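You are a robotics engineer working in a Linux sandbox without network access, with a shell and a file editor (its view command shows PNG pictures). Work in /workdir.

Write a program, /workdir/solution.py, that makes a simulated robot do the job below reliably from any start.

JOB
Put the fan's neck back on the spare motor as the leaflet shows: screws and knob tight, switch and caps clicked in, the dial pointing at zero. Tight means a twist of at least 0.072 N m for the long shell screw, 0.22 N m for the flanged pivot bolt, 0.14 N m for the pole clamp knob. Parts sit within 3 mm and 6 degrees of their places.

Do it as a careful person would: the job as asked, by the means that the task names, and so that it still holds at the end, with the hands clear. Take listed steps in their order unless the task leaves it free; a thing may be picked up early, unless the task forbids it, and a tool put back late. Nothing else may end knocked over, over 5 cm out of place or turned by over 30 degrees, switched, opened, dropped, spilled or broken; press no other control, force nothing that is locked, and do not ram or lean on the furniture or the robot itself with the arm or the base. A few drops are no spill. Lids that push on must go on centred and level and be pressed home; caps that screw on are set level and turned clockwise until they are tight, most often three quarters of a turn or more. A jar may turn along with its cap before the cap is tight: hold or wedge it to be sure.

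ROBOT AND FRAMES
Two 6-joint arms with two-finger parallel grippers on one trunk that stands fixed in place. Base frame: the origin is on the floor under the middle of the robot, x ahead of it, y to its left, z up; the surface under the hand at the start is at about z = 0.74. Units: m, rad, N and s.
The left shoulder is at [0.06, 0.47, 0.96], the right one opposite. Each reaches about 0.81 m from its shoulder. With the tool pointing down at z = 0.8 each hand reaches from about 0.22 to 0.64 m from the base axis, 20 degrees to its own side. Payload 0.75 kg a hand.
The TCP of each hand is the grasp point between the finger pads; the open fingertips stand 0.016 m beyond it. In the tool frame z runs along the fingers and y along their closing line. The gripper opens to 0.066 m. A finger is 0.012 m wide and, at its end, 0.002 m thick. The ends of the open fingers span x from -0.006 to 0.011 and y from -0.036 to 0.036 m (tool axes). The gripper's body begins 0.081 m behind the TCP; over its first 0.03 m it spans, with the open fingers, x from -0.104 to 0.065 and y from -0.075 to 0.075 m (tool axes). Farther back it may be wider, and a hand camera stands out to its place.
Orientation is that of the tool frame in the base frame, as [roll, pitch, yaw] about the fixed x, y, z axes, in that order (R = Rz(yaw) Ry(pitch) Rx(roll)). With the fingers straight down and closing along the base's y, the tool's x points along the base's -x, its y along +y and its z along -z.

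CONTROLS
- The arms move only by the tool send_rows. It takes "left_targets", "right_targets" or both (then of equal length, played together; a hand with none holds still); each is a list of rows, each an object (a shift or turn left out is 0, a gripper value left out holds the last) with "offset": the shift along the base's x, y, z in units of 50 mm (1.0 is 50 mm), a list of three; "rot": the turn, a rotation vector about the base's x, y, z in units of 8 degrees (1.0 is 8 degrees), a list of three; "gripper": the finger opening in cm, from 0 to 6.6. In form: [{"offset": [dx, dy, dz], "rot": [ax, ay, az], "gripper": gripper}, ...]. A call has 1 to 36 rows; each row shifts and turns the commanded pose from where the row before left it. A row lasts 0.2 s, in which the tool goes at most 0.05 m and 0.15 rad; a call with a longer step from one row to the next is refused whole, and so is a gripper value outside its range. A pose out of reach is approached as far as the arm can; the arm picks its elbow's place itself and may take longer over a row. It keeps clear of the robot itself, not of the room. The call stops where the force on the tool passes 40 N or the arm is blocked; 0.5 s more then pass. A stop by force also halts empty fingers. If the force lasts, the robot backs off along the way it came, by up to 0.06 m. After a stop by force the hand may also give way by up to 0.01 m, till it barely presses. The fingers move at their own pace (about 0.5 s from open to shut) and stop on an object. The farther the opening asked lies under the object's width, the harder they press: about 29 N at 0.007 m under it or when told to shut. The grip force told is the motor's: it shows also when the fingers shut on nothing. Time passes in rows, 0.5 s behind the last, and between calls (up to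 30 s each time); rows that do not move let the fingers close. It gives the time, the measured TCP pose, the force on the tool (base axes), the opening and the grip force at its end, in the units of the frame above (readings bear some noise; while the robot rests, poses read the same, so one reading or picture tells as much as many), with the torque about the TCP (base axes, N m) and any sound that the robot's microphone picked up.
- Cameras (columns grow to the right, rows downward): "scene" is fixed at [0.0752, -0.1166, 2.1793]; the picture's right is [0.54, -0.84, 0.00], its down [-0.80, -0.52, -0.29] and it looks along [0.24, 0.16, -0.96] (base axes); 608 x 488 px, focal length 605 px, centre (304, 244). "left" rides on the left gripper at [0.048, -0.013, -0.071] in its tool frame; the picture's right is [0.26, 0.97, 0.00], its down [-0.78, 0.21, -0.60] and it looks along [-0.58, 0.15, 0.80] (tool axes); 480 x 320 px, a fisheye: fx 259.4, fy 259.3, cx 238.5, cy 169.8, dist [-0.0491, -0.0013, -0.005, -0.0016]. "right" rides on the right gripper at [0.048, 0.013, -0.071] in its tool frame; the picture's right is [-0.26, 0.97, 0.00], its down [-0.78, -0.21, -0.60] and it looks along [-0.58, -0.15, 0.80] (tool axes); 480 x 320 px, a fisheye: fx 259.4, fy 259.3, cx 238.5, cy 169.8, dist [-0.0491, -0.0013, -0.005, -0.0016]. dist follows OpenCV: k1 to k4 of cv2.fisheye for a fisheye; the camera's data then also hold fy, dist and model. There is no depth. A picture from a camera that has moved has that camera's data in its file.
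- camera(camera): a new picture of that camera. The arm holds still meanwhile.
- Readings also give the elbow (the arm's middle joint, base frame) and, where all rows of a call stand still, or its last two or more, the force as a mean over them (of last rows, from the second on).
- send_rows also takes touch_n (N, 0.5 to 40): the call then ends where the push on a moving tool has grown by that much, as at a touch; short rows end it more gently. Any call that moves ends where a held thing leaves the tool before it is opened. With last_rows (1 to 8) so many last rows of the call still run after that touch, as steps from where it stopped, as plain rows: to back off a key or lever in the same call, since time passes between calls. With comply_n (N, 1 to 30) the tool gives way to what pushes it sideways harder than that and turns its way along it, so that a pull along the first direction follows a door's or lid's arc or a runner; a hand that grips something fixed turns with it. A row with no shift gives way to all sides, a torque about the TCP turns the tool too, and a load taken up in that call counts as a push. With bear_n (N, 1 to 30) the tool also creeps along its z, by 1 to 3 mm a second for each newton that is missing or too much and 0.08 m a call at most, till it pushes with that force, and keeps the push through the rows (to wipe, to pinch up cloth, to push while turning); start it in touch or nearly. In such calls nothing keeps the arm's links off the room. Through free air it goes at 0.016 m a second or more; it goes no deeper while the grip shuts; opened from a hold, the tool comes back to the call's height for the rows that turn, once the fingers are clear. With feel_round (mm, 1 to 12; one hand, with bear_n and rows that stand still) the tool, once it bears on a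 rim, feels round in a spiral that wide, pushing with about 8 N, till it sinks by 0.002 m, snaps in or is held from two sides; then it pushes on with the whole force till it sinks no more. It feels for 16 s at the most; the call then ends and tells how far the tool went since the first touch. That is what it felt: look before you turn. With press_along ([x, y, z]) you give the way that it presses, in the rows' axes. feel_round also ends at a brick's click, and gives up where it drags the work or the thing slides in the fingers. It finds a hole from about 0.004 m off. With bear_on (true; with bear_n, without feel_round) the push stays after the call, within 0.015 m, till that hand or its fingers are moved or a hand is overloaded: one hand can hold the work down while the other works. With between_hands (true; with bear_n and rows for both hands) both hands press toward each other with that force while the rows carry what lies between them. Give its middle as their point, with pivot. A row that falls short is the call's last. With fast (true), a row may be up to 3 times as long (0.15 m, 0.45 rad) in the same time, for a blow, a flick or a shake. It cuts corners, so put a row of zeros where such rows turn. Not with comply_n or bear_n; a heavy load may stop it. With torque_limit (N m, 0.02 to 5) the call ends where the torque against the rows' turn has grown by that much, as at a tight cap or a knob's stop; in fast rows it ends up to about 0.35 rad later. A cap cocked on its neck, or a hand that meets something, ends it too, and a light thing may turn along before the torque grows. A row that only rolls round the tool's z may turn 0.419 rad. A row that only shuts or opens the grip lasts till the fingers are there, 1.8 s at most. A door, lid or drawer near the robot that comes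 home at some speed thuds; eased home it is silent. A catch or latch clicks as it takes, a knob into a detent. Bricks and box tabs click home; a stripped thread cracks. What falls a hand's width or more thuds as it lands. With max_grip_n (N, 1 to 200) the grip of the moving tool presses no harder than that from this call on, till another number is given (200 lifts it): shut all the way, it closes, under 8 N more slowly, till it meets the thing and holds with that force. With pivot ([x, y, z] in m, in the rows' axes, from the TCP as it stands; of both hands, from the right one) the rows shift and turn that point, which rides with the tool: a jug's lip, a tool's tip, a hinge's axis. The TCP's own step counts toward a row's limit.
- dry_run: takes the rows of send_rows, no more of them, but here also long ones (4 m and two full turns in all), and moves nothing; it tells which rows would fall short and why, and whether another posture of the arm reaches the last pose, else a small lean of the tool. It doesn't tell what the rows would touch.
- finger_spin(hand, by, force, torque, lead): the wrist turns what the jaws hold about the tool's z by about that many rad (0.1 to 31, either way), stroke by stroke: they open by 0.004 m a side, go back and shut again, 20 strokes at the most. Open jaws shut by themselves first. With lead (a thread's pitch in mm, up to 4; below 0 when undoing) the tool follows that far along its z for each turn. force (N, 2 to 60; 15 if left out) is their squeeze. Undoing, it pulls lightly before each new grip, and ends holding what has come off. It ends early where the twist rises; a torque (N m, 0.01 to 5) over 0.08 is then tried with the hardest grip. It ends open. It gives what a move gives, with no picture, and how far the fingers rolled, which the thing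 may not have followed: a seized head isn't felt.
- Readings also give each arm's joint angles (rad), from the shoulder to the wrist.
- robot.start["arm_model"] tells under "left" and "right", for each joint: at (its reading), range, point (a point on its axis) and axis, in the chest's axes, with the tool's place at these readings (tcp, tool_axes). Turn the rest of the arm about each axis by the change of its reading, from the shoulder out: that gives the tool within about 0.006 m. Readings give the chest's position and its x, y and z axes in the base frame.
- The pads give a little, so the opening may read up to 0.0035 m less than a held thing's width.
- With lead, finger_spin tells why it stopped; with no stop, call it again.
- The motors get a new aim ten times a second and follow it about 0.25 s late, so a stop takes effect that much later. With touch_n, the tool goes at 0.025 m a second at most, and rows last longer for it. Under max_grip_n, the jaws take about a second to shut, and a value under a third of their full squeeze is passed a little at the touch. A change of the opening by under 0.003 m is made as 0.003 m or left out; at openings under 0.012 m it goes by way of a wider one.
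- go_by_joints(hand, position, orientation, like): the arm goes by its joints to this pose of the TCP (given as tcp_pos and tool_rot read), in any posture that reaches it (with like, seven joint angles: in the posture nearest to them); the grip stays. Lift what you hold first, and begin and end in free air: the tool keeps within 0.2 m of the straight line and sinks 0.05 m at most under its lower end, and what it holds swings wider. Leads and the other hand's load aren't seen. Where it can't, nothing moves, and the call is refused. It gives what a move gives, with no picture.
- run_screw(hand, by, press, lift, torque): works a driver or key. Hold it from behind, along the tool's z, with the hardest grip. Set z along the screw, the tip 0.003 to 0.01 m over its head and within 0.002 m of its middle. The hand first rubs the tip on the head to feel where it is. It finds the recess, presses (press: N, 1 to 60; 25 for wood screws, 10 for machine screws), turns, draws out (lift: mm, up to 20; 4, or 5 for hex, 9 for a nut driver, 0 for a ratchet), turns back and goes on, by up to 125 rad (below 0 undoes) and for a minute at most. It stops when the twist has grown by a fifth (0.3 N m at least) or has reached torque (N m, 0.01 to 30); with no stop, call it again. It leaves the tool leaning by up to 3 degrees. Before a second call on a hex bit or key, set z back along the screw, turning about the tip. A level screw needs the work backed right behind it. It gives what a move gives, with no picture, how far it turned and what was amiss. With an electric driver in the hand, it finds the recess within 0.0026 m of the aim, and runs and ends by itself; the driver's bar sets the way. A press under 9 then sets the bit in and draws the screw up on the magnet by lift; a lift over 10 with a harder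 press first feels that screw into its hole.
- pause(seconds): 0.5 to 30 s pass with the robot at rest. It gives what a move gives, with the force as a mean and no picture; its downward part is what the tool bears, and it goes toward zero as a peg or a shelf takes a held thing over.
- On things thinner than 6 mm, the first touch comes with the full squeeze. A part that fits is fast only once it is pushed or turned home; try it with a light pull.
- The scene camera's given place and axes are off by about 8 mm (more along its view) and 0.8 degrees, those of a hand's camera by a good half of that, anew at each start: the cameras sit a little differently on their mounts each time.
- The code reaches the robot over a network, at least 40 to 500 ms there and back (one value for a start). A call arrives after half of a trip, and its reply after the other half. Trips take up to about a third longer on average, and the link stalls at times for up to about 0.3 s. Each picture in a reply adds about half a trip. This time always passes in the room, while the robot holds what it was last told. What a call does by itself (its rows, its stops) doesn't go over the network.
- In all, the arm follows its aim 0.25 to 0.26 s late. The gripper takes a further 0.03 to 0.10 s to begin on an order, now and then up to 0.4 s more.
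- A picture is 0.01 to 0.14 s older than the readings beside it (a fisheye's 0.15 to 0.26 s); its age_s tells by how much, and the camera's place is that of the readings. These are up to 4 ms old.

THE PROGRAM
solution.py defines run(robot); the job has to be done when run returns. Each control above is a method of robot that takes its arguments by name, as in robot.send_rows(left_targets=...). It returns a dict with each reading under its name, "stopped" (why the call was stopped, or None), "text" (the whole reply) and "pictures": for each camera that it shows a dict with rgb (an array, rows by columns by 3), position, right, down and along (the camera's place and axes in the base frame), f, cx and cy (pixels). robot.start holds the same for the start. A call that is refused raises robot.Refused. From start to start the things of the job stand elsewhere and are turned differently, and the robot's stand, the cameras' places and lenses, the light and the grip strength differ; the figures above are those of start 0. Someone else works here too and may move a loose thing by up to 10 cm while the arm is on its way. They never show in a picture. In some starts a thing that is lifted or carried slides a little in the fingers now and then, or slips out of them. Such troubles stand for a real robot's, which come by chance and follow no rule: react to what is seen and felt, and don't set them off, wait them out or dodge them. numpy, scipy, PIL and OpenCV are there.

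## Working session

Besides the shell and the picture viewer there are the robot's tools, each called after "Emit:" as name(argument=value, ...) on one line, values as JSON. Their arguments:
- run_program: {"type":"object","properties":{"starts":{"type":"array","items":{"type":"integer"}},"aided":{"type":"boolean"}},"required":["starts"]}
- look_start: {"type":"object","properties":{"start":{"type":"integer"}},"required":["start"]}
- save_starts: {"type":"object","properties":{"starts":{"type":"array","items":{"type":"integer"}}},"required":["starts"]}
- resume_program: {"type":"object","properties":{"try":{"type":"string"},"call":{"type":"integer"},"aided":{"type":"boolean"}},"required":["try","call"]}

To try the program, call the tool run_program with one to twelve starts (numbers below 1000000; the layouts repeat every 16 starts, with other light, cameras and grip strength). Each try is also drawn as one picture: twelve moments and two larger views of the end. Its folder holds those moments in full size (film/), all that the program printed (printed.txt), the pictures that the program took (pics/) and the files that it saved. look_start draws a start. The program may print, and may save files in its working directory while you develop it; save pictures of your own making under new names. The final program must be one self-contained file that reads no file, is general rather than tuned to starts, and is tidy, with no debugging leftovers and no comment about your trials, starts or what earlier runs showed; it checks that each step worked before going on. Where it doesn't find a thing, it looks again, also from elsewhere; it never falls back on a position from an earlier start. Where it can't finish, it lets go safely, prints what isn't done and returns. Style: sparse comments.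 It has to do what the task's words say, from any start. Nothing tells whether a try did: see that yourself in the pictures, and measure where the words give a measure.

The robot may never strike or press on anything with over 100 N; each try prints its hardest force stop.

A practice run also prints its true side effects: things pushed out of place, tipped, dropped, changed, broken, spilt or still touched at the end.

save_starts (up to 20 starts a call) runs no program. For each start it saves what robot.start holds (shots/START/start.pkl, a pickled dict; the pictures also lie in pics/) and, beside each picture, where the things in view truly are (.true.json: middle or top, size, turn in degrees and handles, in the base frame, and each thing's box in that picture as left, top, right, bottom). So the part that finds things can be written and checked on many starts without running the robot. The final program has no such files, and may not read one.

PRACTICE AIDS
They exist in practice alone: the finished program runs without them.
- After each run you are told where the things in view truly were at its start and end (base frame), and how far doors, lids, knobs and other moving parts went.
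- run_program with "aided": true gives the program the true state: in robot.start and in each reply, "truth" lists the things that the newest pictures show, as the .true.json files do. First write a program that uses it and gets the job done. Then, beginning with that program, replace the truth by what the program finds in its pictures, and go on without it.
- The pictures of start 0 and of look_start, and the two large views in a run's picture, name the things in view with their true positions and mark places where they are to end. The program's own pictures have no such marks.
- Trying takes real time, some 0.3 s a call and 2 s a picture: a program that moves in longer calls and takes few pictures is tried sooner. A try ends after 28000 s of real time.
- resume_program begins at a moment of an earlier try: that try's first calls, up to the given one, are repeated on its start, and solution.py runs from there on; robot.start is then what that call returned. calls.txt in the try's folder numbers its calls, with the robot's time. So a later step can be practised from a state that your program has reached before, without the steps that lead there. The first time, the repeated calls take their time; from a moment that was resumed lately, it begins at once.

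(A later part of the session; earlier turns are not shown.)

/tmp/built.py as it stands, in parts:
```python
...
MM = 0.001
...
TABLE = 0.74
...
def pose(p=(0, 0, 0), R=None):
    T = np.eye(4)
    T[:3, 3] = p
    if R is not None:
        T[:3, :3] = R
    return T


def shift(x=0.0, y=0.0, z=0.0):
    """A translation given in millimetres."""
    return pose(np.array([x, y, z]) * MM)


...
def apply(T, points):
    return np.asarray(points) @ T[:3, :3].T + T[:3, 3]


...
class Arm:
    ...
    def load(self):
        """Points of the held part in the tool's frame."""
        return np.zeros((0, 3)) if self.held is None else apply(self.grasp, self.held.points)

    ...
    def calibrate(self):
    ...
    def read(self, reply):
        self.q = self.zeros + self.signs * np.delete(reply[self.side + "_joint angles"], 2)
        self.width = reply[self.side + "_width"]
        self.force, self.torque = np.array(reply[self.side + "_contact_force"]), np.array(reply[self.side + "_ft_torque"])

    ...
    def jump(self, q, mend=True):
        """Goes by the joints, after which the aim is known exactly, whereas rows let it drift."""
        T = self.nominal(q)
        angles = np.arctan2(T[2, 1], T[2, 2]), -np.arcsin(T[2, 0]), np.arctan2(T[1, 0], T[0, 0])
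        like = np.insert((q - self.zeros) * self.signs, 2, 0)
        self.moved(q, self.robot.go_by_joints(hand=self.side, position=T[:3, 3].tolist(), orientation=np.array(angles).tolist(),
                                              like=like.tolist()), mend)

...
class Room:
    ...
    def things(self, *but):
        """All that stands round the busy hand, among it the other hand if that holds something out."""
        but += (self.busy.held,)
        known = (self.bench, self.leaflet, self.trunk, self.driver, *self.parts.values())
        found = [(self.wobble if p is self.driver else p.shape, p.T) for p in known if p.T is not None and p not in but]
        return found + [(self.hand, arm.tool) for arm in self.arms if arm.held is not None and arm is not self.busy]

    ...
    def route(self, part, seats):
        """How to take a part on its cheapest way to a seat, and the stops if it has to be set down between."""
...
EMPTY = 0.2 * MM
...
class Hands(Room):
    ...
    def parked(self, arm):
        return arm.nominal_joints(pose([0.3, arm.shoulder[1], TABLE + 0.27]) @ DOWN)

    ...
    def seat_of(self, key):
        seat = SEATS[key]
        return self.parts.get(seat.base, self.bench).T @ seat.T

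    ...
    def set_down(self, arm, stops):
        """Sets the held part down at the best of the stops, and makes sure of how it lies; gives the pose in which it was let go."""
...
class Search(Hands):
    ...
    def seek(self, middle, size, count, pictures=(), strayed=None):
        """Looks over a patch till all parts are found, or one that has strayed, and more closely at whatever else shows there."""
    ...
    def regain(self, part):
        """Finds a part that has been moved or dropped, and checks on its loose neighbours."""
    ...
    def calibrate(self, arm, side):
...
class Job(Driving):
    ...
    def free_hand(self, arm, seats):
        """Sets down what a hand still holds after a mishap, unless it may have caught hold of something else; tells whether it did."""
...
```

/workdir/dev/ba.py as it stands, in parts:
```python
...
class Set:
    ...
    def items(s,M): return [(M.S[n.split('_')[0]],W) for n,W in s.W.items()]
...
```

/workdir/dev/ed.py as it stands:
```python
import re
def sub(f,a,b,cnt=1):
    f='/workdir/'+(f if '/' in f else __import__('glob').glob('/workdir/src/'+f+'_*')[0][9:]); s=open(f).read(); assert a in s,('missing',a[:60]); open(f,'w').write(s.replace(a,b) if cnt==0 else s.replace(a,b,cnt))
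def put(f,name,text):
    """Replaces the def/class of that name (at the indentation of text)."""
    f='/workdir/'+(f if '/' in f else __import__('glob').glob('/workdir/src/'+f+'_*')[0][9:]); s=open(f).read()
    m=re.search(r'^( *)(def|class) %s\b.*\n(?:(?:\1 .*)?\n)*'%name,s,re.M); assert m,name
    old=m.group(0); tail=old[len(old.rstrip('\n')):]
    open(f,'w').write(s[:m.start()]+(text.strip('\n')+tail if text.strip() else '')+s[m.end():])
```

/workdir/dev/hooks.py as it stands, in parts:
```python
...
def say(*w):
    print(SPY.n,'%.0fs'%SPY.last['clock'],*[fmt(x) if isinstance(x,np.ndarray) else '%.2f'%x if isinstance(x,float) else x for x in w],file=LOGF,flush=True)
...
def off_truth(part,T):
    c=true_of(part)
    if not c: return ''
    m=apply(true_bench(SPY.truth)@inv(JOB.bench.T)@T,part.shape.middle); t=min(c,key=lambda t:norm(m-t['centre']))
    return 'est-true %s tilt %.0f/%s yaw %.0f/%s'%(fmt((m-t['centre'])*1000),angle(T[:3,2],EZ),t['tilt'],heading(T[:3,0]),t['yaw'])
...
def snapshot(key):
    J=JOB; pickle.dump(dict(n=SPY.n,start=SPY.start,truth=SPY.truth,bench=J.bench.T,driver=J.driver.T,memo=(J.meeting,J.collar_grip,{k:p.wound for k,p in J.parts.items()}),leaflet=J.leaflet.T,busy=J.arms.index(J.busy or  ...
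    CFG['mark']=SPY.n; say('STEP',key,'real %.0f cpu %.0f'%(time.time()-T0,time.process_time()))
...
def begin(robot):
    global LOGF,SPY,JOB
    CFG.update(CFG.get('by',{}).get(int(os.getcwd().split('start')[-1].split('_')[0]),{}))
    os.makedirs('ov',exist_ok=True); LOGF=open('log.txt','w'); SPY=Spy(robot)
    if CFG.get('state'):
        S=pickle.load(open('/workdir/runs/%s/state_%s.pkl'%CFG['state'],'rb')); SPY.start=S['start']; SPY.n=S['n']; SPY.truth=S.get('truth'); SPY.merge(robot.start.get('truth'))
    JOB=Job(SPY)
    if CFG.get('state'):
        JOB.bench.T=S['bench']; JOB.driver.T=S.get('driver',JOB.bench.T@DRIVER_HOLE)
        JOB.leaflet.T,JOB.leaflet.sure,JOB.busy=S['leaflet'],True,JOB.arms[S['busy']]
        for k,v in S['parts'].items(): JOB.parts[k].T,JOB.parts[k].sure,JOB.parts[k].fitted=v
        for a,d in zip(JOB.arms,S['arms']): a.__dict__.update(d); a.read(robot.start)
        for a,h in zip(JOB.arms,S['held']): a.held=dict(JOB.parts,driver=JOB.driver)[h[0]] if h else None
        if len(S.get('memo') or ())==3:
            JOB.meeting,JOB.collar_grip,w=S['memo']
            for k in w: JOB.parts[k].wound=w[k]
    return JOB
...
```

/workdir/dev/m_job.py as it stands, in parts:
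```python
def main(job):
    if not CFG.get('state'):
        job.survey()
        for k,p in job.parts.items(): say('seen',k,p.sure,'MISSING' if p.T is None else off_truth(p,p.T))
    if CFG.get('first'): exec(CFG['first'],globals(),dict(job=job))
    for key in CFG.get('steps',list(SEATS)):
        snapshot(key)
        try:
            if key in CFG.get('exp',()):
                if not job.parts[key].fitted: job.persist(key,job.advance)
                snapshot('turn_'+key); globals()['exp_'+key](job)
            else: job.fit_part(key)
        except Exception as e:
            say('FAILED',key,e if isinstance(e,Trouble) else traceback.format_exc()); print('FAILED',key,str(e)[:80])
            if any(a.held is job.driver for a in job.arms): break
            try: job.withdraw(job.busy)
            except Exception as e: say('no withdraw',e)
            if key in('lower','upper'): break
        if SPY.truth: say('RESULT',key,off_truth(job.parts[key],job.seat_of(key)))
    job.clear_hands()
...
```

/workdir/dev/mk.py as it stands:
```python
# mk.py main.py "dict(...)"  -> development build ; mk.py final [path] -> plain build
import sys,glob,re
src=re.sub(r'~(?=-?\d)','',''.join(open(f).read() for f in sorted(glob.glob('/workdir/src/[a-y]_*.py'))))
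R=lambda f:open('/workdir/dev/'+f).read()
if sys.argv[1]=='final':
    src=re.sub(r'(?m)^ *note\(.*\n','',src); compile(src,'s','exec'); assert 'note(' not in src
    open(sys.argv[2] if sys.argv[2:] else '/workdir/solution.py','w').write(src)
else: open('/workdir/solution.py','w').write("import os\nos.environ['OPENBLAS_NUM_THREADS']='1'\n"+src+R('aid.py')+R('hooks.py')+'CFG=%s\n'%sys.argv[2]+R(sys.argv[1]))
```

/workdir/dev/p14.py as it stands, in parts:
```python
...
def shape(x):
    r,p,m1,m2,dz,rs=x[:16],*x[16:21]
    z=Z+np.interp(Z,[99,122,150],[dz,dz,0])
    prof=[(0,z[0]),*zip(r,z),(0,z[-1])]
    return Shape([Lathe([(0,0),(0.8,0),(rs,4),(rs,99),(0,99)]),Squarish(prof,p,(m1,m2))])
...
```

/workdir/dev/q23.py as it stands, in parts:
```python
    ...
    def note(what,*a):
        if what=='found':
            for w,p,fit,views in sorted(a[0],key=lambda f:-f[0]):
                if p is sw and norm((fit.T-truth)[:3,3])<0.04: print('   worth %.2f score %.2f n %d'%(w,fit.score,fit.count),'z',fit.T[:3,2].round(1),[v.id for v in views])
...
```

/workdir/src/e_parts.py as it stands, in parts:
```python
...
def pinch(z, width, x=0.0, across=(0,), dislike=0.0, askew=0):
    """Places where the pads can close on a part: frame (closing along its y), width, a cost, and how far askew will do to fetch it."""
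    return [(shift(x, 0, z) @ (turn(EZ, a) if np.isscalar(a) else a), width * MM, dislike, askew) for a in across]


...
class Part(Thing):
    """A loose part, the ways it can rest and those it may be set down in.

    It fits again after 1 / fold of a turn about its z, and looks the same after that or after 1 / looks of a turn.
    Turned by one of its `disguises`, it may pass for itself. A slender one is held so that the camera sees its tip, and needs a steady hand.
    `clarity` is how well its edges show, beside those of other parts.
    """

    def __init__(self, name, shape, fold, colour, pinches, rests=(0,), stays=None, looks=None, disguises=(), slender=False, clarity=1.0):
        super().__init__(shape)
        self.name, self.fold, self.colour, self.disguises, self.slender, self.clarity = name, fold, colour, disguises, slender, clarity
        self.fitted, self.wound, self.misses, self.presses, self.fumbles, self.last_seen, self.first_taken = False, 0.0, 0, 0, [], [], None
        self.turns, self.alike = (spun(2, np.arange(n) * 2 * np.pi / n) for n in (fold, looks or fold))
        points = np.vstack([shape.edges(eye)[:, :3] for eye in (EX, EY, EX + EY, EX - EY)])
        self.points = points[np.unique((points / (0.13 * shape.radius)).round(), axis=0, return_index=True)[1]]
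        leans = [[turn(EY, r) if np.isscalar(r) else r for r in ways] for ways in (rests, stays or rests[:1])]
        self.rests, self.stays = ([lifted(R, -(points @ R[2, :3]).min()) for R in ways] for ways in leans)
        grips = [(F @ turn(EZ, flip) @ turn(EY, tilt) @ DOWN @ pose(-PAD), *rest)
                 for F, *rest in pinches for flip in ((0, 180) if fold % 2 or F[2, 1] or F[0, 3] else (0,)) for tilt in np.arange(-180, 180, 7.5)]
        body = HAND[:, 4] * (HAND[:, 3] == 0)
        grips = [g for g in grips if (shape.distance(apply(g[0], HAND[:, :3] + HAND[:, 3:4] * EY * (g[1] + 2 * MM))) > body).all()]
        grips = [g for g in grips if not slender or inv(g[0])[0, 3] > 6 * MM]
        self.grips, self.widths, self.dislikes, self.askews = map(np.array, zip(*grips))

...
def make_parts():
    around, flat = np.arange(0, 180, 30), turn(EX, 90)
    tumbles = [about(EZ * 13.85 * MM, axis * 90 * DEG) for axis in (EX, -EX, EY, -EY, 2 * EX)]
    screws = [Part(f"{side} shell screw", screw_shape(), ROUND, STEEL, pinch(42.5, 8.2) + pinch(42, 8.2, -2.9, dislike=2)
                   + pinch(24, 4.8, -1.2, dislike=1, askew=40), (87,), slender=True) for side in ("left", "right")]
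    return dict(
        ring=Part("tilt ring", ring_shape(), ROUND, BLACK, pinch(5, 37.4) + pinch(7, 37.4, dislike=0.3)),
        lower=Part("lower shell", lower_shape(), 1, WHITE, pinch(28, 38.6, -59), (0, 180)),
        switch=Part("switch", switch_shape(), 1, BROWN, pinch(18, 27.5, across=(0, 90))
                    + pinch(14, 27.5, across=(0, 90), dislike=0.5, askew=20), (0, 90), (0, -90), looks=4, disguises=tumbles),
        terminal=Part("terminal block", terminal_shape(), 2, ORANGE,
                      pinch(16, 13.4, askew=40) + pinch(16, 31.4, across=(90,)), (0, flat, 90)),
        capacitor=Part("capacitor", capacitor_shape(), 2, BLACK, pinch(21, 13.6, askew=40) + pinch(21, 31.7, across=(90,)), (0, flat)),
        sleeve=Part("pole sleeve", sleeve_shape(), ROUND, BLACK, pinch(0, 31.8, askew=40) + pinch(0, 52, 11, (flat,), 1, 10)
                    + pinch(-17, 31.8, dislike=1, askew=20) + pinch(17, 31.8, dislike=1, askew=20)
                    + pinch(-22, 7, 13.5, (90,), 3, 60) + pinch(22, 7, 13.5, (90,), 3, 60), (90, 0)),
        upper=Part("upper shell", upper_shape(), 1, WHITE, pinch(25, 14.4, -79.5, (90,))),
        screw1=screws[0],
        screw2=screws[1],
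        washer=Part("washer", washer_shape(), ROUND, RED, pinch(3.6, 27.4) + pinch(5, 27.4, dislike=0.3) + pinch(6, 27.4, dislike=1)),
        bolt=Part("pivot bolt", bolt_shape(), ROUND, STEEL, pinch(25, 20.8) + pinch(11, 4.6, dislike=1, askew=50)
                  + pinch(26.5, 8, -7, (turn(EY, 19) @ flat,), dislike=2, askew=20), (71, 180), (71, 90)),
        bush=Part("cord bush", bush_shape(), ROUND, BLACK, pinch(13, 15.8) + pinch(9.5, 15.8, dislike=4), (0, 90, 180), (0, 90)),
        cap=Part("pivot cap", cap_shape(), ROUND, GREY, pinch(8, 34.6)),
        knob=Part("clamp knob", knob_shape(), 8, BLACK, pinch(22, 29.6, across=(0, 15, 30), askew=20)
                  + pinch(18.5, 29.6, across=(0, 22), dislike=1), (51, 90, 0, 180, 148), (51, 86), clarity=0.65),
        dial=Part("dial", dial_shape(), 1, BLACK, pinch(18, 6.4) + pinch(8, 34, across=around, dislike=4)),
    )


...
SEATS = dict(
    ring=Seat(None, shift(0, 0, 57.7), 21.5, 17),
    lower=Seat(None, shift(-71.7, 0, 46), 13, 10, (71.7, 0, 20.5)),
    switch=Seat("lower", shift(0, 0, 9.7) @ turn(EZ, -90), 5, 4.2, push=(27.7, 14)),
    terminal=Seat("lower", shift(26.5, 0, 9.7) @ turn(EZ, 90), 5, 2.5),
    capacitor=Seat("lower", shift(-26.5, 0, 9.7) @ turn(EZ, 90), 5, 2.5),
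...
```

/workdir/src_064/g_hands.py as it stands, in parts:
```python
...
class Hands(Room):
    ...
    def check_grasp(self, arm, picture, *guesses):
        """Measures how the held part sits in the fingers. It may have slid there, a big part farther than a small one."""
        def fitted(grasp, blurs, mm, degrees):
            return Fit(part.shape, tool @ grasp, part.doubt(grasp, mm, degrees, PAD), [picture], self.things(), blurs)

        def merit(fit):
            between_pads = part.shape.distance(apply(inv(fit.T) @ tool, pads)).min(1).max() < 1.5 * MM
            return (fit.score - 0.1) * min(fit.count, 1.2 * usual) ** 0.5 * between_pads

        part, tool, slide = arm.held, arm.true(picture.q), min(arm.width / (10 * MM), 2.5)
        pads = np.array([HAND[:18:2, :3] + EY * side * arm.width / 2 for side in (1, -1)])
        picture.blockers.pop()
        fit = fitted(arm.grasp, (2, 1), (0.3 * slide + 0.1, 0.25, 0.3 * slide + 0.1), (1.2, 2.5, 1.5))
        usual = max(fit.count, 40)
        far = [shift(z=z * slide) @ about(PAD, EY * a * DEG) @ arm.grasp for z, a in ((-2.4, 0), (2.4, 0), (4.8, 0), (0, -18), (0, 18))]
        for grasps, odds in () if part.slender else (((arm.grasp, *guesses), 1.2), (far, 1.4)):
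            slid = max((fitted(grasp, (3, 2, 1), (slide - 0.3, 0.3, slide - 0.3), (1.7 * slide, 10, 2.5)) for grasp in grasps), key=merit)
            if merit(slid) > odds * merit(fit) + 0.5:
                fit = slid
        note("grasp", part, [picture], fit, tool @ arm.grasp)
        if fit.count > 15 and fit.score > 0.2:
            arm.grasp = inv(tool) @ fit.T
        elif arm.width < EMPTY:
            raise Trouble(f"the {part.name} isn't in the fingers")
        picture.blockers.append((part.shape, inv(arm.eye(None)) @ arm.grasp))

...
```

```bash
cd /workdir/dev; export OMP_NUM_THREADS=1 OPENBLAS_NUM_THREADS=1 PYTHONPATH=.:$PYTHONPATH
python - <<'EOF'
from ed import *
sub('e','pinch(9.5, 15.8, dislike=4)','pinch(9, 15.8, dislike=4)')
EOF
python q27.py bush; grep -n "^PAD\|^TIP\|PAD, TIP\|TIP, PAD =" ../src/*.py; grep -n "def __init__" -A26 ../src/d_arm.py | head -50
```

```text
bush | z1.0 | (-150, -250) | l 0.0 t0 w16 d0
bush | z1.0 | (-70, -64) | l 0.4 t15 w16 d0
bush | z1.0 | (-60, -400) | r 0.1 t8 w16 d0 | ->z1.0 | l 0.0 t0 w16 d0
bush | z0.0 | (-150, -250) | l 1.0 t30 w16 d0
bush | z0.0 | (-70, -64) | l 5.1 t48 w16 d0 | ->z0.0 | l 2.1 t45 w16 d0
bush | z0.0 | (-60, -400) | r 0.6 t8 w16 d0 | ->z0.0 | l 2.1 t45 w16 d0
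bush | z-1.0 | (-150, -250) | l 4.0 t45 w16 d4 | ->z0.0 | l 2.1 t45 w16 d0
bush | z-1.0 | (-70, -64) | l 4.0 t45 w16 d4 | ->z0.0 | l 2.1 t45 w16 d0
bush | z-1.0 | (-60, -400) | l 4.8 t53 w16 d4 | ->z0.0 | l 2.1 t45 w16 d0
../src/d_arm.py:6:PAD = np.array([3.0, 0, 13.0]) * MM
../src/d_arm.py:7:TIP = np.array([0, 0, 15.4]) * MM
53:    def __init__(self, robot, side):
54-        self.robot, self.side = robot, side
55-        model, chest = robot.start["arm_model"][side], np.array(robot.start["chest position"])
56-        self.shoulder, elbow, wrist = np.array(model["point"])[[1, 3, 5]] + chest
57-        tool = pose(model["tcp"] + chest, np.array(model["tool_axes"]).T)
58-        self.links = norm(elbow - self.shoulder), norm(wrist - elbow), norm(tool[:3, 3] - wrist)
59-        self.forget()
60-        real = [0, 1, 3, 4, 5, 6]
61-        q = self.nominal_joints(tool)
62-        self.signs = np.sign((self.jacobian(q)[3:].T * np.array(model["axis"])[real]).sum(1))
63-        self.zeros = q - self.signs * np.array(model["at"])[real]
64-        self.limits = np.sort(self.zeros + self.signs * np.array(model["range"])[real].T, 0) + [[1], [-1]] * LEEWAY
65-        self.read(robot.start)
66-        self.lens = Picture(robot.start["pictures"][side])
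67-        self.mount = inv(self.nominal(self.q)) @ self.lens.T
68-        self.aim, self.way, self.lag = self.q, np.zeros(6), -SAG
69-        self.held, self.grasp, self.span, self.clicked, self.snags = None, None, 0.0, False, []
70-
71-    # kinematics
72-
73-    def chain(self, q):
74-        """Frames at the elbow, the wrist and the tool."""
75-        upper, fore, hand = (pose(EX * length) for length in self.links)
76-        elbow = pose(self.shoulder) @ spun(2, q[..., 0]) @ spun(1, q[..., 1]) @ upper
77-        wrist = elbow @ spun(1, q[..., 2]) @ fore
78-        return elbow, wrist, wrist @ spun(0, q[..., 3]) @ spun(1, q[..., 4]) @ spun(0, q[..., 5]) @ (hand @ spun(1, np.pi / 2))
79-
```

Emit:
save_starts(starts=[628])

```text
shots/628: start.pkl, pics/000_scene.true.json, pics/000_right.true.json, pics/000_left.true.json
```

```bash
cd /workdir/dev; export OMP_NUM_THREADS=1 OPENBLAS_NUM_THREADS=1 PYTHONPATH=.:$PYTHONPATH
python - <<'EOF'
from ed import *
sub('dev/hooks.py',"    JOB=Job(SPY)\n","""    if CFG.get('resumed'): SPY.start=pickle.load(open('/workdir/shots/%d/start.pkl'%CFG['resumed'],'rb'))
    JOB=Job(SPY)
    if CFG.get('resumed'):
        for a in JOB.arms: a.read(robot.start); a.aim=a.q
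""")
sub('dev/m_job.py',"    if not CFG.get('state'):\n","""    if CFG.get('resumed'):
        for arm in job.arms: arm.jump(job.parked(arm))
        pictures=job.calibrate(job.arms[0],1)+job.calibrate(job.arms[1],-1); job.leaflet.T=job.bench.T@shift(140,340)
        for k in SEATS:
            if k not in ('bush','cap','knob','dial'): job.parts[k].T,job.parts[k].fitted,job.parts[k].sure=job.seat_of(k),True,True
        job.seek(apply(job.bench.T,[-0.08,-0.15,0]),0.3,7,pictures); snapshot('seen')
        for k,p in job.parts.items(): say('seen',k,p.sure,'MISSING' if p.T is None else off_truth(p,p.T))
    elif not CFG.get('state'):
""")
EOF
python mk.py m_job.py "dict(limit=1500, calls=500, resumed=628, steps=['bush','cap'], extra=True)"
```

```text
(no output)
```

Emit:
resume_program(try="064_start628", call=1208, aided=true)

```text
start 628: the program ran to its end; ended at 1863 s after 231 calls; force stops 0; side effects: neck bush is still touched; picture: runs/066_start628/film.png
truly, at the start (base frame, m): toothed tilt ring middle [0.348, -0.101, 0.744], turned -146.0 degrees; lower neck shell middle [0.429, 0.473, 0.757], turned 18.0 degrees; black capacitor middle [0.302, 0.246, 0.755], turned -19.0 degrees; orange terminal block middle [0.466, -0.066, 0.752], turned -158.0 degrees; black pole sleeve middle [0.285, 0.352, 0.756], turned -16.0 degrees; upper neck shell middle [0.46, 0.652, 0.758], turned 91.0 degrees; red fibre washer middle [0.329, -0.028, 0.742], turned -75.0 degrees; rotary speed switch middle [0.483, 0.164, 0.754], turned -4.0 degrees; flanged pivot bolt middle [0.313, 0.07, 0.747], turned -145.0 degrees; grey pivot cap middle [0.411, 0.038, 0.747], turned 62.0 degrees; pointer dial middle [0.399, 0.107, 0.751], turned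 -79.0 degrees; rubber cord bush middle [0.532, 0.241, 0.749], turned -175.0 degrees; pole clamp knob middle [0.507, 0.113, 0.753], turned -10.0 degrees; yellow cross screwdriver middle [0.519, -0.025, 0.848], turned 83.0 degrees; new propeller middle [0.368, -0.416, 0.757], turned -40.0 degrees
truly, at the end (base frame, m): lower neck shell middle [0.429, 0.33, 0.803], turned -90.0 degrees; upper neck shell middle [0.409, 0.33, 0.834], turned -90.0 degrees; red fibre washer middle [0.326, -0.03, 0.742], turned -75.0 degrees; rotary speed switch middle [0.438, 0.33, 0.827], turned -91.0 degrees; long shell screw middle [0.439, 0.365, 0.827], turned -102.0 degrees; flanged pivot bolt middle [0.51, 0.33, 0.811], turned -90.0 degrees; grey pivot cap middle [0.411, 0.038, 0.747], turned 62.0 degrees; pointer dial middle [0.399, 0.107, 0.751], turned -79.0 degrees; rubber cord bush middle [0.467, 0.328, 0.861], turned -4.0 degrees; pole clamp knob middle [0.507, 0.113, 0.753], turned -10.0 degrees; black guard pin middle [0.391, -0.61, 0.876], turned -90.0 degrees; new propeller middle [0.368, -0.416, 0.757], turned -40.0 degrees; yellow cross screwdriver middle [0.516, 0.051, 0.753], turned 142.0 degrees; cracked propeller middle [0.458, -0.729, 0.874], turned -70.0 degrees; small rear guard middle [0.465, -0.72, 0.855], turned -90.0 degrees; small guard nut middle [0.455, -0.72, 0.842], turned -90.0 degrees
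et('mark',s.n)>CFG.get('calls',260): raise SystemExit('limit')
                                                                                             ^^^^^^^^^^^^^^^^^^^^^^^^^
SystemExit: limit
```

```bash
cd /workdir; grep -av "^   s \|^   p " runs/066_start628/log.txt | grep -av " seen \(ring\|lower\|switch\|term\|capac\|sleeve\|upper\|screw\|washer\|bolt\)" | cut -c1-190 | tail -70; ls runs/066_start628/ov | tr '\n' ' '; diff -r src src_064
```

```text
138 1790s grasp cord bush n 149 score 0.29 moved 0.7,0.2,1.4 -1.1,-3.4,1.0 est-true 0.3,4.0,-0.3 tilt 3/23 yaw -77/-3.0
138 1790s refine upper shell n 453 score 0.62 moved -0.4,0.4,0.0 0.0,0.1,0.0 est-true 0.3,0.3,0.4 tilt 0/0 yaw -3/-91.0
141 1794s settled 0.1,-0.4,3.9 rot -0.1,-0.7,0.1 F -1.9,2.2,-1.5 w 14.8 z 139.4
142 1794s held est-true 0.4,2.8,0.3 tilt 1/21 yaw -78/-4.0
148 1798s grasp cord bush n 152 score 0.29 moved 0.1,-0.1,0.0 0.1,-0.0,-0.0 est-true 0.5,4.3,-0.3 tilt 0/21 yaw -77/-4.0
148 1798s refine upper shell n 467 score 0.62 moved 0.2,0.5,0.2 0.1,0.0,0.1 est-true 0.5,0.8,0.5 tilt 0/0 yaw -2/-91.0
151 1801s settled -0.1,0.3,1.9 rot -0.4,-0.0,0.4 F 1.0,-0.5,-1.8 w 14.8 z 137.5
152 1801s held est-true 0.5,3.9,0.4 tilt 0/22 yaw -77/-4.0
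159 1807s grasp cord bush n 151 score 0.26 moved -0.0,0.1,-0.0 0.2,0.0,0.0 est-true 1.0,3.1,-0.7 tilt 0/22 yaw -78/-4.0
159 1807s refine upper shell n 470 score 0.62 moved 0.1,-1.2,0.1 -0.1,-0.1,-0.1 est-true 0.6,-0.4,0.5 tilt 0/0 yaw -3/-91.0
160 1808s settled 0.3,0.1,5.5 rot -0.4,-0.6,-0.2 F 3.3,-2.2,4.6 w 14.8 z 141.2
161 1808s held est-true 0.4,3.4,0.1 tilt 1/22 yaw -78/-4.0
169 1814s grasp cord bush n 151 score 0.30 moved -0.0,0.1,0.1 0.1,-0.0,0.0 est-true 0.4,2.9,-0.2 tilt 0/22 yaw -77/-4.0
169 1814s refine upper shell n 491 score 0.61 moved 0.1,0.3,0.1 0.0,-0.0,0.0 est-true 0.7,-0.1,0.5 tilt 0/0 yaw -3/-91.0
171 1816s settled 0.1,0.0,3.8 rot -0.5,-0.5,0.0 F 5.8,-3.4,-1.4 w 14.8 z 139.5
172 1816s held est-true 0.7,3.5,0.4 tilt 1/22 yaw -78/-4.0
179 1822s grasp cord bush n 152 score 0.28 moved -0.0,-0.0,0.1 -0.1,-0.1,-0.0 est-true 0.6,2.9,-0.2 tilt 0/22 yaw -78/-4.0
179 1822s refine upper shell n 468 score 0.65 moved -0.4,-0.1,0.3 -0.0,0.0,0.0 est-true 0.3,-0.2,0.6 tilt 0/0 yaw -3/-91.0
185 1828s settled 0.2,0.2,5.7 rot -0.5,-0.3,0.4 F 2.0,-0.8,-1.1 w 14.8 z 141.5
186 1828s held est-true 0.6,4.1,-0.5 tilt 1/22 yaw -77/-4.0
194 1834s grasp cord bush n 152 score 0.26 moved 0.0,-0.0,0.0 0.0,0.1,-0.0 est-true 1.0,3.5,0.1 tilt 0/22 yaw -77/-4.0
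194 1834s refine upper shell n 468 score 0.61 moved 1.0,0.4,0.1 0.0,-0.2,0.2 est-true 1.3,0.2,0.6 tilt 0/0 yaw -2/-90.0
196 1836s settled 0.1,0.2,2.4 rot -0.3,-0.6,0.1 F 1.1,-0.7,-0.7 w 14.8 z 138.3
197 1836s held est-true 0.5,3.6,0.3 tilt 1/22 yaw -77/-4.0
203 1840s grasp cord bush n 152 score 0.30 moved 0.1,-0.0,-0.0 -0.1,0.0,0.0 est-true 1.0,3.1,0.4 tilt 0/22 yaw -77/-4.0
203 1840s refine upper shell n 493 score 0.61 moved -0.5,-0.4,0.1 -0.1,0.1,0.0 est-true 0.9,-0.3,0.5 tilt 0/0 yaw -2/-90.0
213 1850s settled 0.5,0.1,2.3 rot -0.2,-0.2,-0.2 F 7.4,-3.6,-2.0 w 14.8 z 137.9
214 1850s held est-true 0.6,3.8,-0.1 tilt 0/22 yaw -78/-4.0
221 1855s grasp cord bush n 151 score 0.26 moved -0.1,0.1,0.1 0.2,0.0,-0.0 est-true 0.9,3.9,-0.5 tilt 0/22 yaw -77/-4.0
221 1855s refine upper shell n 465 score 0.63 moved 0.1,0.6,0.0 0.1,-0.1,0.0 est-true 1.0,0.3,0.3 tilt 0/0 yaw -2/-90.0
223 1857s settled -0.4,0.2,5.0 rot -0.4,-0.3,0.0 F -0.2,0.2,-1.8 w 14.8 z 140.5
224 1857s held est-true 0.4,4.3,-0.5 tilt 1/22 yaw -77/-4.0
  File "solution.py", line 2949, in run
    try: main(job)
         ~~~~^^^^^
  File "solution.py", line 2971, in main
    else: job.fit_part(key)
          ~~~~~~~~~~~~^^^^^
  File "solution.py", line 2800, in fit_part
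    self.persist(key, self.mount)
    ~~~~~~~~~~~~^^^^^^^^^^^^^^^^^
  File "solution.py", line 2784, in persist
    if step(key):
       ~~~~^^^^^
  File "solution.py", line 2795, in mount
    return self.advance(key) and (not SEATS[key].thread or self.twirl(key))
           ~~~~~~~~~~~~^^^^^
  File "solution.py", line 2647, in advance
    if goal is None or not self.insert(take.arm, key, goal):
                           ~~~~~~~~~~~^^^^^^^^^^^^^^^^^^^^^
  File "solution.py", line 2543, in insert
    arm.dip(lifted(T, seat.entry - 2.5 * MM), lead, 2)
    ~~~~~~~^^^^^^^^^^^^^^^^^^^^^^^^^^^^^^^^^^^^^^^^^^^
  File "solution.py", line 1083, in dip
    self.nudge(np.eye(6)[1] * min(left, 3 * MM) / -self.jacobian(self.q, point)[2, 1], ticks=ticks)
    ~~~~~~~~~~^^^^^^^^^^^^^^^^^^^^^^^^^^^^^^^^^^^^^^^^^^^^^^^^^^^^^^^^^^^^^^^^^^^^^^^^^^^^^^^^^^^^^
  File "solution.py", line 980, in nudge
    self.jump(self.aim + change)
    ~~~~~~~~~^^^^^^^^^^^^^^^^^^^
  File "solution.py", line 931, in jump
    self.moved(q, self.robot.go_by_joints(hand=self.side, position=T[:3, 3].tolist(), orientation=np.array(angles).tolist(),
                  ~~~~~~~~~~~~~~~~~~~~~~~^^^^^^^^^^^^^^^^^^^^^^^^^^^^^^^^^^^^^^^^^^^^^^^^^^^^^^^^^^^^^^^^^^^^^^^^^^^^^^^^^^^
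                                          like=like.tolist()), mend)
                                          ^^^^^^^^^^^^^^^^^^^
  File "solution.py", line 2863, in call
    if time.time()-T0>CFG.get('limit',2400) or s.n-CFG.get('mark',s.n)>CFG.get('calls',260): raise SystemExit('limit')
                                                                                             ^^^^^^^^^^^^^^^^^^^^^^^^^
SystemExit: limit

231 1863s STEP end real 1500 cpu 27
0057_refine_cord_bush.jpg 0078_grasp_cord_bush.jpg 0089_refine_cord_bush.jpg 0093_refine_cord_bush.jpg 0107_grasp_cord_bush.jpg 0110_grasp_cord_bush.jpg 0110_refine_upper_shell.jpg 0118_at_cord_bush.jpg 0127_grasp_cord_bush.jpg 0127_refine_upper_shell.jpg 0130_at_cord_bush.jpg 0138_grasp_cord_bush.jpg 0138_refine_upper_shell.jpg 0142_at_cord_bush.jpg 0148_grasp_cord_bush.jpg 0148_refine_upper_shell.jpg 0152_at_cord_bush.jpg 0159_grasp_cord_bush.jpg 0159_refine_upper_shell.jpg 0161_at_cord_bush.jpg 0169_grasp_cord_bush.jpg 0169_refine_upper_shell.jpg 0172_at_cord_bush.jpg 0179_grasp_cord_bush.jpg 0179_refine_upper_shell.jpg 0186_at_cord_bush.jpg 0194_grasp_cord_bush.jpg 0194_refine_upper_shell.jpg 0197_at_cord_bush.jpg 0203_grasp_cord_bush.jpg 0203_refine_upper_shell.jpg 0214_at_cord_bush.jpg 0221_grasp_cord_bush.jpg 0221_refine_upper_shell.jpg 0224_at_cord_bush.jpg diff -r src/e_parts.py src_064/e_parts.py
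137c137
<         bush=Part("cord bush", bush_shape(), ROUND, BLACK, pinch(13, 15.8) + pinch(9, 15.8, dislike=4), (0, 90, 180), (0, 90)),
---
>         bush=Part("cord bush", bush_shape(), ROUND, BLACK, pinch(13, 15.8), (0, 90, 180), (0, 90)),
```

```bash
cd /workdir; grep -a "bush\|TROUBLE\|gripped\|TEXT" runs/066_start628/log.txt | cut -c1-200 | head -24; python - <<'EOF'
import cv2,numpy as np,glob
f=sorted(glob.glob('/workdir/runs/066_start628/ov/*bush*'))[:10]; ims=[cv2.imread(x) for x in f]
cv2.imwrite('/tmp/a.png',np.vstack([np.hstack(ims[:5]),np.hstack(ims[5:10])]))
EOF
```

```text
52 1682s seen bush True est-true 0.4,0.4,0.1 tilt 90/90 yaw 105/-16.0
52 1682s STEP bush real 1292 cpu 16
52 1682s route cord bush 2.34 left via tilt 35 slope 4 w 16 open 24
57 1703s refine cord bush n 82 score 0.41 moved 0.3,-0.4,-0.0 0.2,-0.1,-0.6 est-true 0.7,0.1,0.1 tilt 90/90 yaw -106/-16.0
   s 0.7,-0.7,3.3 Fz3;   s 0.2,-0.3,1.8 Fz4;   s 0.5,-0.6,1.7 Fz4;   s -0.1,-0.0,0.9 Fz6;   s 0.0,-0.1,0.7 Fz7;   s 0.0,-0.1,0.7 Fz7;   s 0.3,0.1,0.9 Fz7;   s 0.3,0.1,0.9 Fz8;   s 0.1,0.4,1.0 Fz8;   s
78 1722s grasp cord bush n 114 score 0.24 moved 0.8,2.9,-3.4 3.3,-0.9,0.7 est-true 0.4,3.4,-2.8 tilt 90/91 yaw -20/-13.0
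   s 0.8,-3.5,5.2 Fz4;   s 0.6,-3.1,3.2 Fz4;   s 0.1,-1.1,0.2 Fz4;89 1736s refine cord bush n 170 score 0.49 moved -4.9,-1.8,-0.0 0.0,-0.0,-0.3 est-true 0.1,-0.9,-0.0 tilt 90/90 yaw -135/-44.0
89 1736s hampered cord bush 0.67
89 1736s route cord bush 2.14 left direct tilt 45 slope -0 w 16 open 23
93 1749s refine cord bush n 131 score 0.75 moved 1.0,0.7,-0.4 -0.0,0.0,-0.2 est-true 1.1,-0.2,-0.5 tilt 90/90 yaw 44/-44.0
   s 0.7,0.0,3.3 Fz5;   s -1.1,1.1,0.6 Fz5;   s -1.1,1.1,0.6 Fz4;   s -1.4,1.0,-0.0 Fz6;105 1760s gripped -1.5,1.7,-0.4 rot 0.1,0.0,-0.5 F -3.9,2.6,4.9 w 9.8 z 18.4
107 1762s grasp cord bush n 136 score 0.22 moved 0.2,-0.5,-2.7 14.3,-14.6,2.0 est-true 0.3,-0.5,-3.4 tilt 69/90 yaw -134/-45.0
110 1768s grasp cord bush n 149 score 0.22 moved -0.1,-0.0,0.1 0.8,0.2,-0.0 est-true -0.8,3.0,-1.0 tilt 1/21 yaw -77/-3.0
127 1782s grasp cord bush n 143 score 0.23 moved -0.1,0.0,-0.0 1.0,0.5,-0.0 est-true 0.2,2.7,-1.3 tilt 1/21 yaw -78/-3.0
138 1790s grasp cord bush n 149 score 0.29 moved 0.7,0.2,1.4 -1.1,-3.4,1.0 est-true 0.3,4.0,-0.3 tilt 3/23 yaw -77/-3.0
148 1798s grasp cord bush n 152 score 0.29 moved 0.1,-0.1,0.0 0.1,-0.0,-0.0 est-true 0.5,4.3,-0.3 tilt 0/21 yaw -77/-4.0
159 1807s grasp cord bush n 151 score 0.26 moved -0.0,0.1,-0.0 0.2,0.0,0.0 est-true 1.0,3.1,-0.7 tilt 0/22 yaw -78/-4.0
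169 1814s grasp cord bush n 151 score 0.30 moved -0.0,0.1,0.1 0.1,-0.0,0.0 est-true 0.4,2.9,-0.2 tilt 0/22 yaw -77/-4.0
179 1822s grasp cord bush n 152 score 0.28 moved -0.0,-0.0,0.1 -0.1,-0.1,-0.0 est-true 0.6,2.9,-0.2 tilt 0/22 yaw -78/-4.0
194 1834s grasp cord bush n 152 score 0.26 moved 0.0,-0.0,0.0 0.0,0.1,-0.0 est-true 1.0,3.5,0.1 tilt 0/22 yaw -77/-4.0
203 1840s grasp cord bush n 152 score 0.30 moved 0.1,-0.0,-0.0 -0.1,0.0,0.0 est-true 1.0,3.1,0.4 tilt 0/22 yaw -77/-4.0
221 1855s grasp cord bush n 151 score 0.26 moved -0.1,0.1,0.1 0.2,0.0,-0.0 est-true 0.9,3.9,-0.5 tilt 0/22 yaw -77/-4.0
```

View /tmp/a.png

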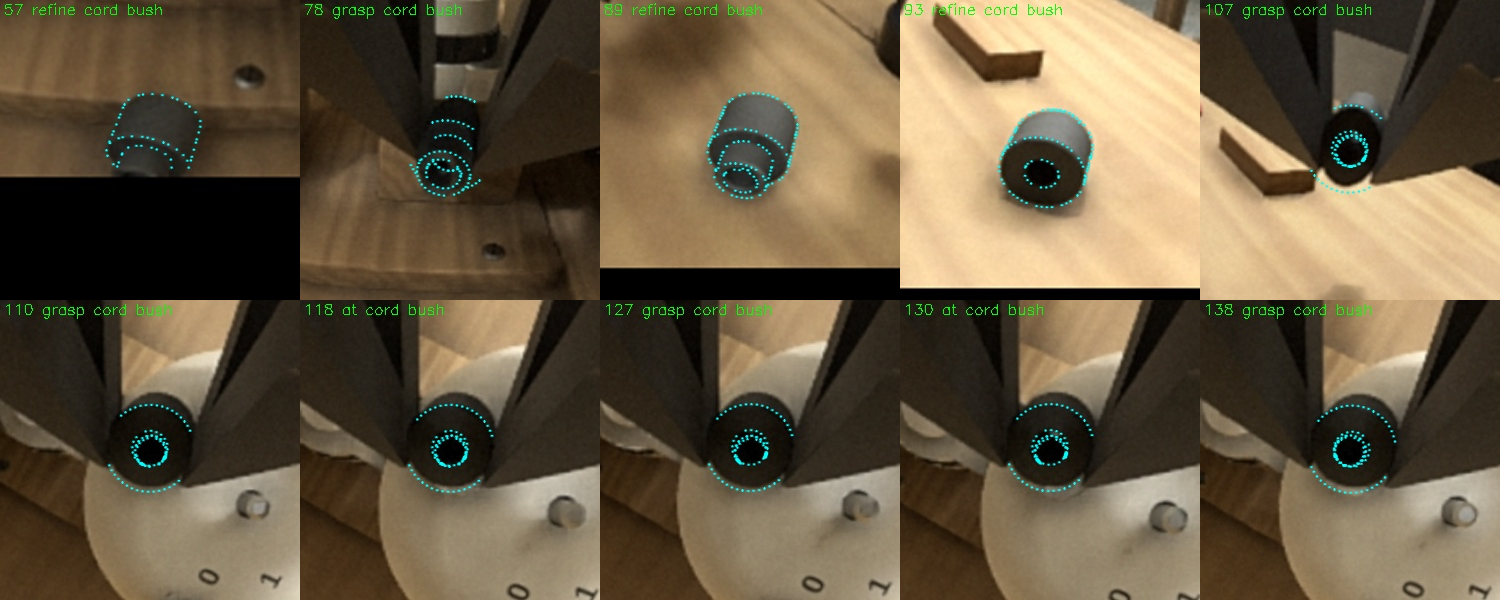

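```bash
cd /workdir; for f in runs/0[3-6]*/log.txt; do grep -a -B1 "grasp cord bush" $f | grep -a -A1 "gripped" | sed -E 's/.*gripped.* w ([0-9.]+) z.*/w \1/; s/.*grasp cord bush//' | tr '\n' ' ' | cut -c1-330 | grep . ; done | tail -22; grep -n "def grip" -A12 src/d_arm.py; grep -n "max_grip\|gripper" src/*.py | cut -c1-170
```

```text
w 9.8  n 75 score 0.13 moved 0.2,-0.0,0.2 0.0,-0.1,0.0 est-true 0.3,1.3,-0.5 tilt 0/0 yaw -90/126.0 -- w 14.7  n 118 score 0.42 moved -0.3,0.2,-0.1 -0.2,-0.8,-0.0 est-true -0.1,0.7,0.5 tilt 42/44 yaw -46/-178.0 
w 9.9  n 70 score 0.20 moved -0.2,-1.5,0.5 -0.1,-0.9,-0.4 est-true -1.1,-1.8,0.9 tilt 1/0 yaw -90/133.0 
w 10.5  n 64 score 0.24 moved 0.0,0.0,-0.1 -0.2,-0.2,-0.0  
w 10.2  n 52 score 0.18 moved 0.2,-0.5,0.2 -0.2,-0.1,-0.0  
w 9.8  n 43 score 0.24 moved 0.1,-0.2,0.1 0.2,0.1,-0.0  
w 10.6  n 67 score 0.22 moved -0.1,0.1,-0.2 0.3,-0.5,0.0  -- w 10.7  n 58 score 0.21 moved -0.2,0.3,-0.2 0.2,0.3,-0.0  
w 9.7  n 73 score 0.18 moved 0.3,0.1,0.2 0.2,-0.2,-0.0  
w 9.5  n 70 score 0.16 moved 0.8,-0.5,0.6 -2.7,-3.5,0.0  
w 10.0  n 61 score 0.19 moved 0.2,-0.8,0.5 -4.8,-1.3,-0.0  
w 10.0  n 61 score 0.22 moved 0.2,0.2,0.1 0.2,-0.3,-0.0  -- w 10.0  n 53 score 0.13 moved -0.1,0.3,-0.1 -0.4,-0.1,0.0  
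w 9.7  n 54 score 0.17 moved 0.1,-0.3,0.1 -0.0,-0.0,-0.0  
w 10.2  n 61 score 0.29 moved 1.3,-0.5,0.2 0.6,-0.9,0.1  -- w 10.2  n 73 score 0.18 moved 0.1,-0.3,0.0 -0.4,-0.3,0.0  
w 9.9  n 66 score 0.22 moved -0.1,0.1,-0.1 -0.5,-0.4,-0.0  
w 10.6  n 94 score 0.19 moved 1.4,-1.4,-4.0 -12.3,-12.1,-0.1  
w 9.6  n 53 score 0.37 moved -0.8,0.1,-0.5 0.9,-1.2,-0.1  -- w 9.6  n 54 score 0.13 moved -0.3,0.4,-0.3 -0.3,-0.2,-0.0  
w 10.2  n 64 score 0.23 moved -0.4,0.6,-0.6 -0.6,-1.5,0.0  
w 10.0  n 65 score 0.14 moved 0.2,-0.4,0.1 -0.5,-0.3,-0.0  
w 9.7  n 61 score 0.15 moved 0.2,-0.2,0.1 0.0,-0.1,-0.0  
w 10.3  n 63 score 0.25 moved 0.1,0.1,-0.0 0.1,-0.2,-0.0  -- w 10.3  n 62 score 0.18 moved 0.2,-0.5,0.2 0.4,0.1,0.0  
w 10.1  n 62 score 0.21 moved -0.1,0.1,-0.1 0.9,0.7,0.0  
w 9.8  n 61 score 0.17 moved 0.2,-0.4,0.1 0.3,0.1,0.0  
w 9.5  n 114 score 0.24 moved 0.8,2.9,-3.4 3.3,-0.9,0.7 est-true 0.4,3.4,-2.8 tilt 90/91 yaw -20/-13.0 -- w 9.8  n 136 score 0.22 moved 0.2,-0.5,-2.7 14.3,-14.6,2.0 est-true 0.3,-0.5,-3.4 tilt 69/90 yaw -134/-45.0 
274:    def grip(self, opening):
275-        self.play([self.aim], opening)
276-
277-    def roll(self, by, point=TIP):
278-        """Rolls the hand clockwise about the line from the wrist through a point of the tool."""
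279-        axis = unit(point + EZ * self.links[2])
280-        q = self.joints(self.tool @ np.array([about(point, axis * a) for a in np.linspace(0, by, 2 + int(abs(by) / 0.34))]))
281-        self.play(list(self.aim + np.unwrap(q, axis=0)[1:] - q[0]), fast=True)
282-
283-    def twist(self):
284-        """The torque with which the hand rolls clockwise, from how far it trails its aim."""
285-        return (self.aim[5] - self.q[5]) * ROLL_STIFFNESS
286-
src/d_arm.py:247:                rows[0]["gripper"] = float(np.clip(opening * 100, 0, 6.6))
```

```bash
cd /workdir/dev; export OMP_NUM_THREADS=1 OPENBLAS_NUM_THREADS=1 PYTHONPATH=.:$PYTHONPATH
python - <<'EOF'
from ed import *
sub('e',"    `clarity` is how well its edges show, beside those of other parts.","    `clarity` is how well its edges show, beside those of other parts. Held narrower than `squashed`, it is out of shape.")
sub('e',"looks=None, disguises=(), slender=False, clarity=1.0):","looks=None, disguises=(), slender=False, clarity=1.0, squashed=0):")
sub('e',"        self.turns, self.alike =","        self.squashed = squashed * MM\n        self.turns, self.alike =")
sub('e',"(0, 90, 180), (0, 90)),","(0, 90, 180), (0, 90), squashed=12),")
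sub('g',"        for grasps, odds in () if part.slender else (","        for grasps, odds in () if part.slender or 0 < arm.width < part.squashed else (")
sub('g',"part.slender or 0 < arm.width < part.squashed","part.slender or EMPTY < arm.width < part.squashed")
EOF
cat >> m_job.py <<'EOF'
def exp_flip(job):
    p=job.parts['bush']
    for rest in (p.rests[2],p.rests[0]):
        seats=job.stops(p,p.T[None],job.things(p))[0][0]; spot=seats[0][:3,3]*[1,1,0]+[0,0,TABLE]; seats=pose(spot)@rest@p.turns
        for _ in range(4):
            if p.T[2,2]*rest[2,2]>0.9: say('THERE',off_truth(p,p.T)); print('THERE',rest[2,2]); break
            take,stops=job.route(p,seats); note('route',p,take,stops)
            try:
                job.take(p,take); job.set_down(take.arm,stops or (seats[None],None,np.zeros(1)))
            except Trouble as e: say('TROUBLE',e); print('TROUBLE',e); job.free_hand(job.busy,seats); job.regain(p)
    raise SystemExit
EOF
python mk.py m_job.py "dict(limit=420, calls=400, first='exp_flip(job)')"
```

```text
(no output)
```

Emit:
run_program(starts=[15,10], aided=true)

```text
start 15: the program ran to its end; ended at 343 s after 154 calls; force stops 0; side effects: none; picture: runs/067_start15/film.png
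truly, at the start (base frame, m): toothed tilt ring middle [0.386, -0.28, 0.744], turned -112.0 degrees; lower neck shell middle [0.445, 0.368, 0.757], turned -53.0 degrees; black capacitor middle [0.381, 0.058, 0.755], turned 163.0 degrees; orange terminal block middle [0.383, -0.026, 0.752], turned 95.0 degrees; black pole sleeve middle [0.26, 0.284, 0.756], turned -175.0 degrees; upper neck shell middle [0.329, 0.558, 0.758], turned 104.0 degrees; red fibre washer middle [0.307, -0.085, 0.742], turned -62.0 degrees; rotary speed switch middle [0.451, 0.046, 0.754], turned -146.0 degrees; long shell screw middle [0.505, 0.008, 0.766], turned -90.0 degrees; long shell screw middle [0.505, -0.02, 0.766], turned -90.0 degrees; flanged pivot bolt middle [0.542, -0.093, 0.747], turned 16.0 degrees; grey pivot cap middle [0.367, -0.108, 0.747], turned 79.0 degrees; pointer dial middle [0.428, -0.107, 0.751], turned -122.0 degrees; rubber cord bush middle [0.29, 0.117, 0.749], turned -1.0 degrees; pole clamp knob middle [0.531, -0.16, 0.753], turned 46.0 degrees; yellow cross screwdriver middle [0.469, -0.175, 0.848], turned 83.0 degrees
truly, at the end (base frame, m): toothed tilt ring middle [0.386, -0.28, 0.744], turned -112.0 degrees; lower neck shell middle [0.445, 0.368, 0.757], turned -53.0 degrees; black capacitor middle [0.381, 0.058, 0.755], turned 163.0 degrees; orange terminal block middle [0.383, -0.026, 0.752], turned 95.0 degrees; black pole sleeve middle [0.26, 0.284, 0.756], turned -175.0 degrees; upper neck shell middle [0.329, 0.558, 0.758], turned 104.0 degrees; red fibre washer middle [0.307, -0.085, 0.742], turned -62.0 degrees; rotary speed switch middle [0.451, 0.046, 0.754], turned -146.0 degrees; long shell screw middle [0.505, 0.008, 0.766], turned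 -90.0 degrees; long shell screw middle [0.505, -0.02, 0.766], turned -90.0 degrees; flanged pivot bolt middle [0.542, -0.093, 0.747], turned 16.0 degrees; grey pivot cap middle [0.367, -0.108, 0.747], turned 79.0 degrees; pointer dial middle [0.428, -0.107, 0.751], turned -122.0 degrees; rubber cord bush middle [0.29, 0.117, 0.749], turned -1.0 degrees; pole clamp knob middle [0.531, -0.16, 0.753], turned 46.0 degrees; new propeller middle [0.318, -0.566, 0.757], turned -40.0 degrees
TROUBLE the cord bush isn't where it was
TROUBLE the cord bush isn't where it was
TROUBLE the cord bush isn't where it was
TROUBLE the cord bush isn't where it was
THERE 1.0
,dict(job=job))
                         ~~~~^^^^^^^^^^^^^^^^^^^^^^^^^^^^^^^^^^^^^^
  File "<string>", line 1, in <module>
  File "solution.py", line 3103, in exp_flip
    raise SystemExit
SystemExit

start 10: the program ran to its end; ended at 344 s after 189 calls; force stops 0; side effects: none; picture: runs/067_start10/film.png
truly, at the start (base frame, m): toothed tilt ring middle [0.445, -0.339, 0.744], turned 69.0 degrees; lower neck shell middle [0.355, 0.249, 0.757], turned 26.0 degrees; black capacitor middle [0.615, -0.196, 0.755], turned 129.0 degrees; orange terminal block middle [0.478, -0.075, 0.752], turned 114.0 degrees; black pole sleeve middle [0.635, -0.059, 0.756], turned 90.0 degrees; upper neck shell middle [0.431, 0.461, 0.758], turned 110.0 degrees; red fibre washer middle [0.267, -0.186, 0.742], turned -80.0 degrees; rotary speed switch middle [0.467, -0.017, 0.754], turned -23.0 degrees; long shell screw middle [0.555, -0.092, 0.766], turned -90.0 degrees; flanged pivot bolt middle [0.324, -0.081, 0.747], turned 3.0 degrees; grey pivot cap middle [0.323, -0.328, 0.747], turned 98.0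 degrees; pointer dial middle [0.467, -0.172, 0.751], turned -6.0 degrees; rubber cord bush middle [0.417, -0.097, 0.749], turned -174.0 degrees; pole clamp knob middle [0.596, -0.257, 0.753], turned 165.0 degrees; yellow cross screwdriver middle [0.519, -0.275, 0.848], turned 83.0 degrees
truly, at the end (base frame, m): toothed tilt ring middle [0.445, -0.339, 0.744], turned 69.0 degrees; lower neck shell middle [0.355, 0.249, 0.757], turned 26.0 degrees; black capacitor middle [0.615, -0.196, 0.755], turned 129.0 degrees; orange terminal block middle [0.478, -0.075, 0.752], turned 114.0 degrees; black pole sleeve middle [0.635, -0.059, 0.756], turned 90.0 degrees; upper neck shell middle [0.431, 0.461, 0.758], turned 110.0 degrees; red fibre washer middle [0.267, -0.186, 0.742], turned -80.0 degrees; rotary speed switch middle [0.467, -0.017, 0.754], turned -23.0 degrees; long shell screw middle [0.555, -0.12, 0.766], turned -90.0 degrees; flanged pivot bolt middle [0.324, -0.081, 0.747], turned 3.0 degrees; grey pivot cap middle [0.323, -0.328, 0.747], turned 98.0 degrees; pointer dial middle [0.467, -0.172, 0.751], turned -6.0 degrees; rubber cord bush middle [0.28, 0.004, 0.749], turned 158.0 degrees; pole clamp knob middle [0.596, -0.257, 0.753], turned 165.0 degrees; yellow cross screwdriver middle [0.519, -0.275, 0.848], turned 83.0 degrees; leaflet middle [0.674, 0.445, 0.873], turned -82.0 degrees
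THERE -1.0
THERE 1.0
,dict(job=job))
                         ~~~~^^^^^^^^^^^^^^^^^^^^^^^^^^^^^^^^^^^^^^
  File "<string>", line 1, in <module>
  File "solution.py", line 3103, in exp_flip
    raise SystemExit
SystemExit
```

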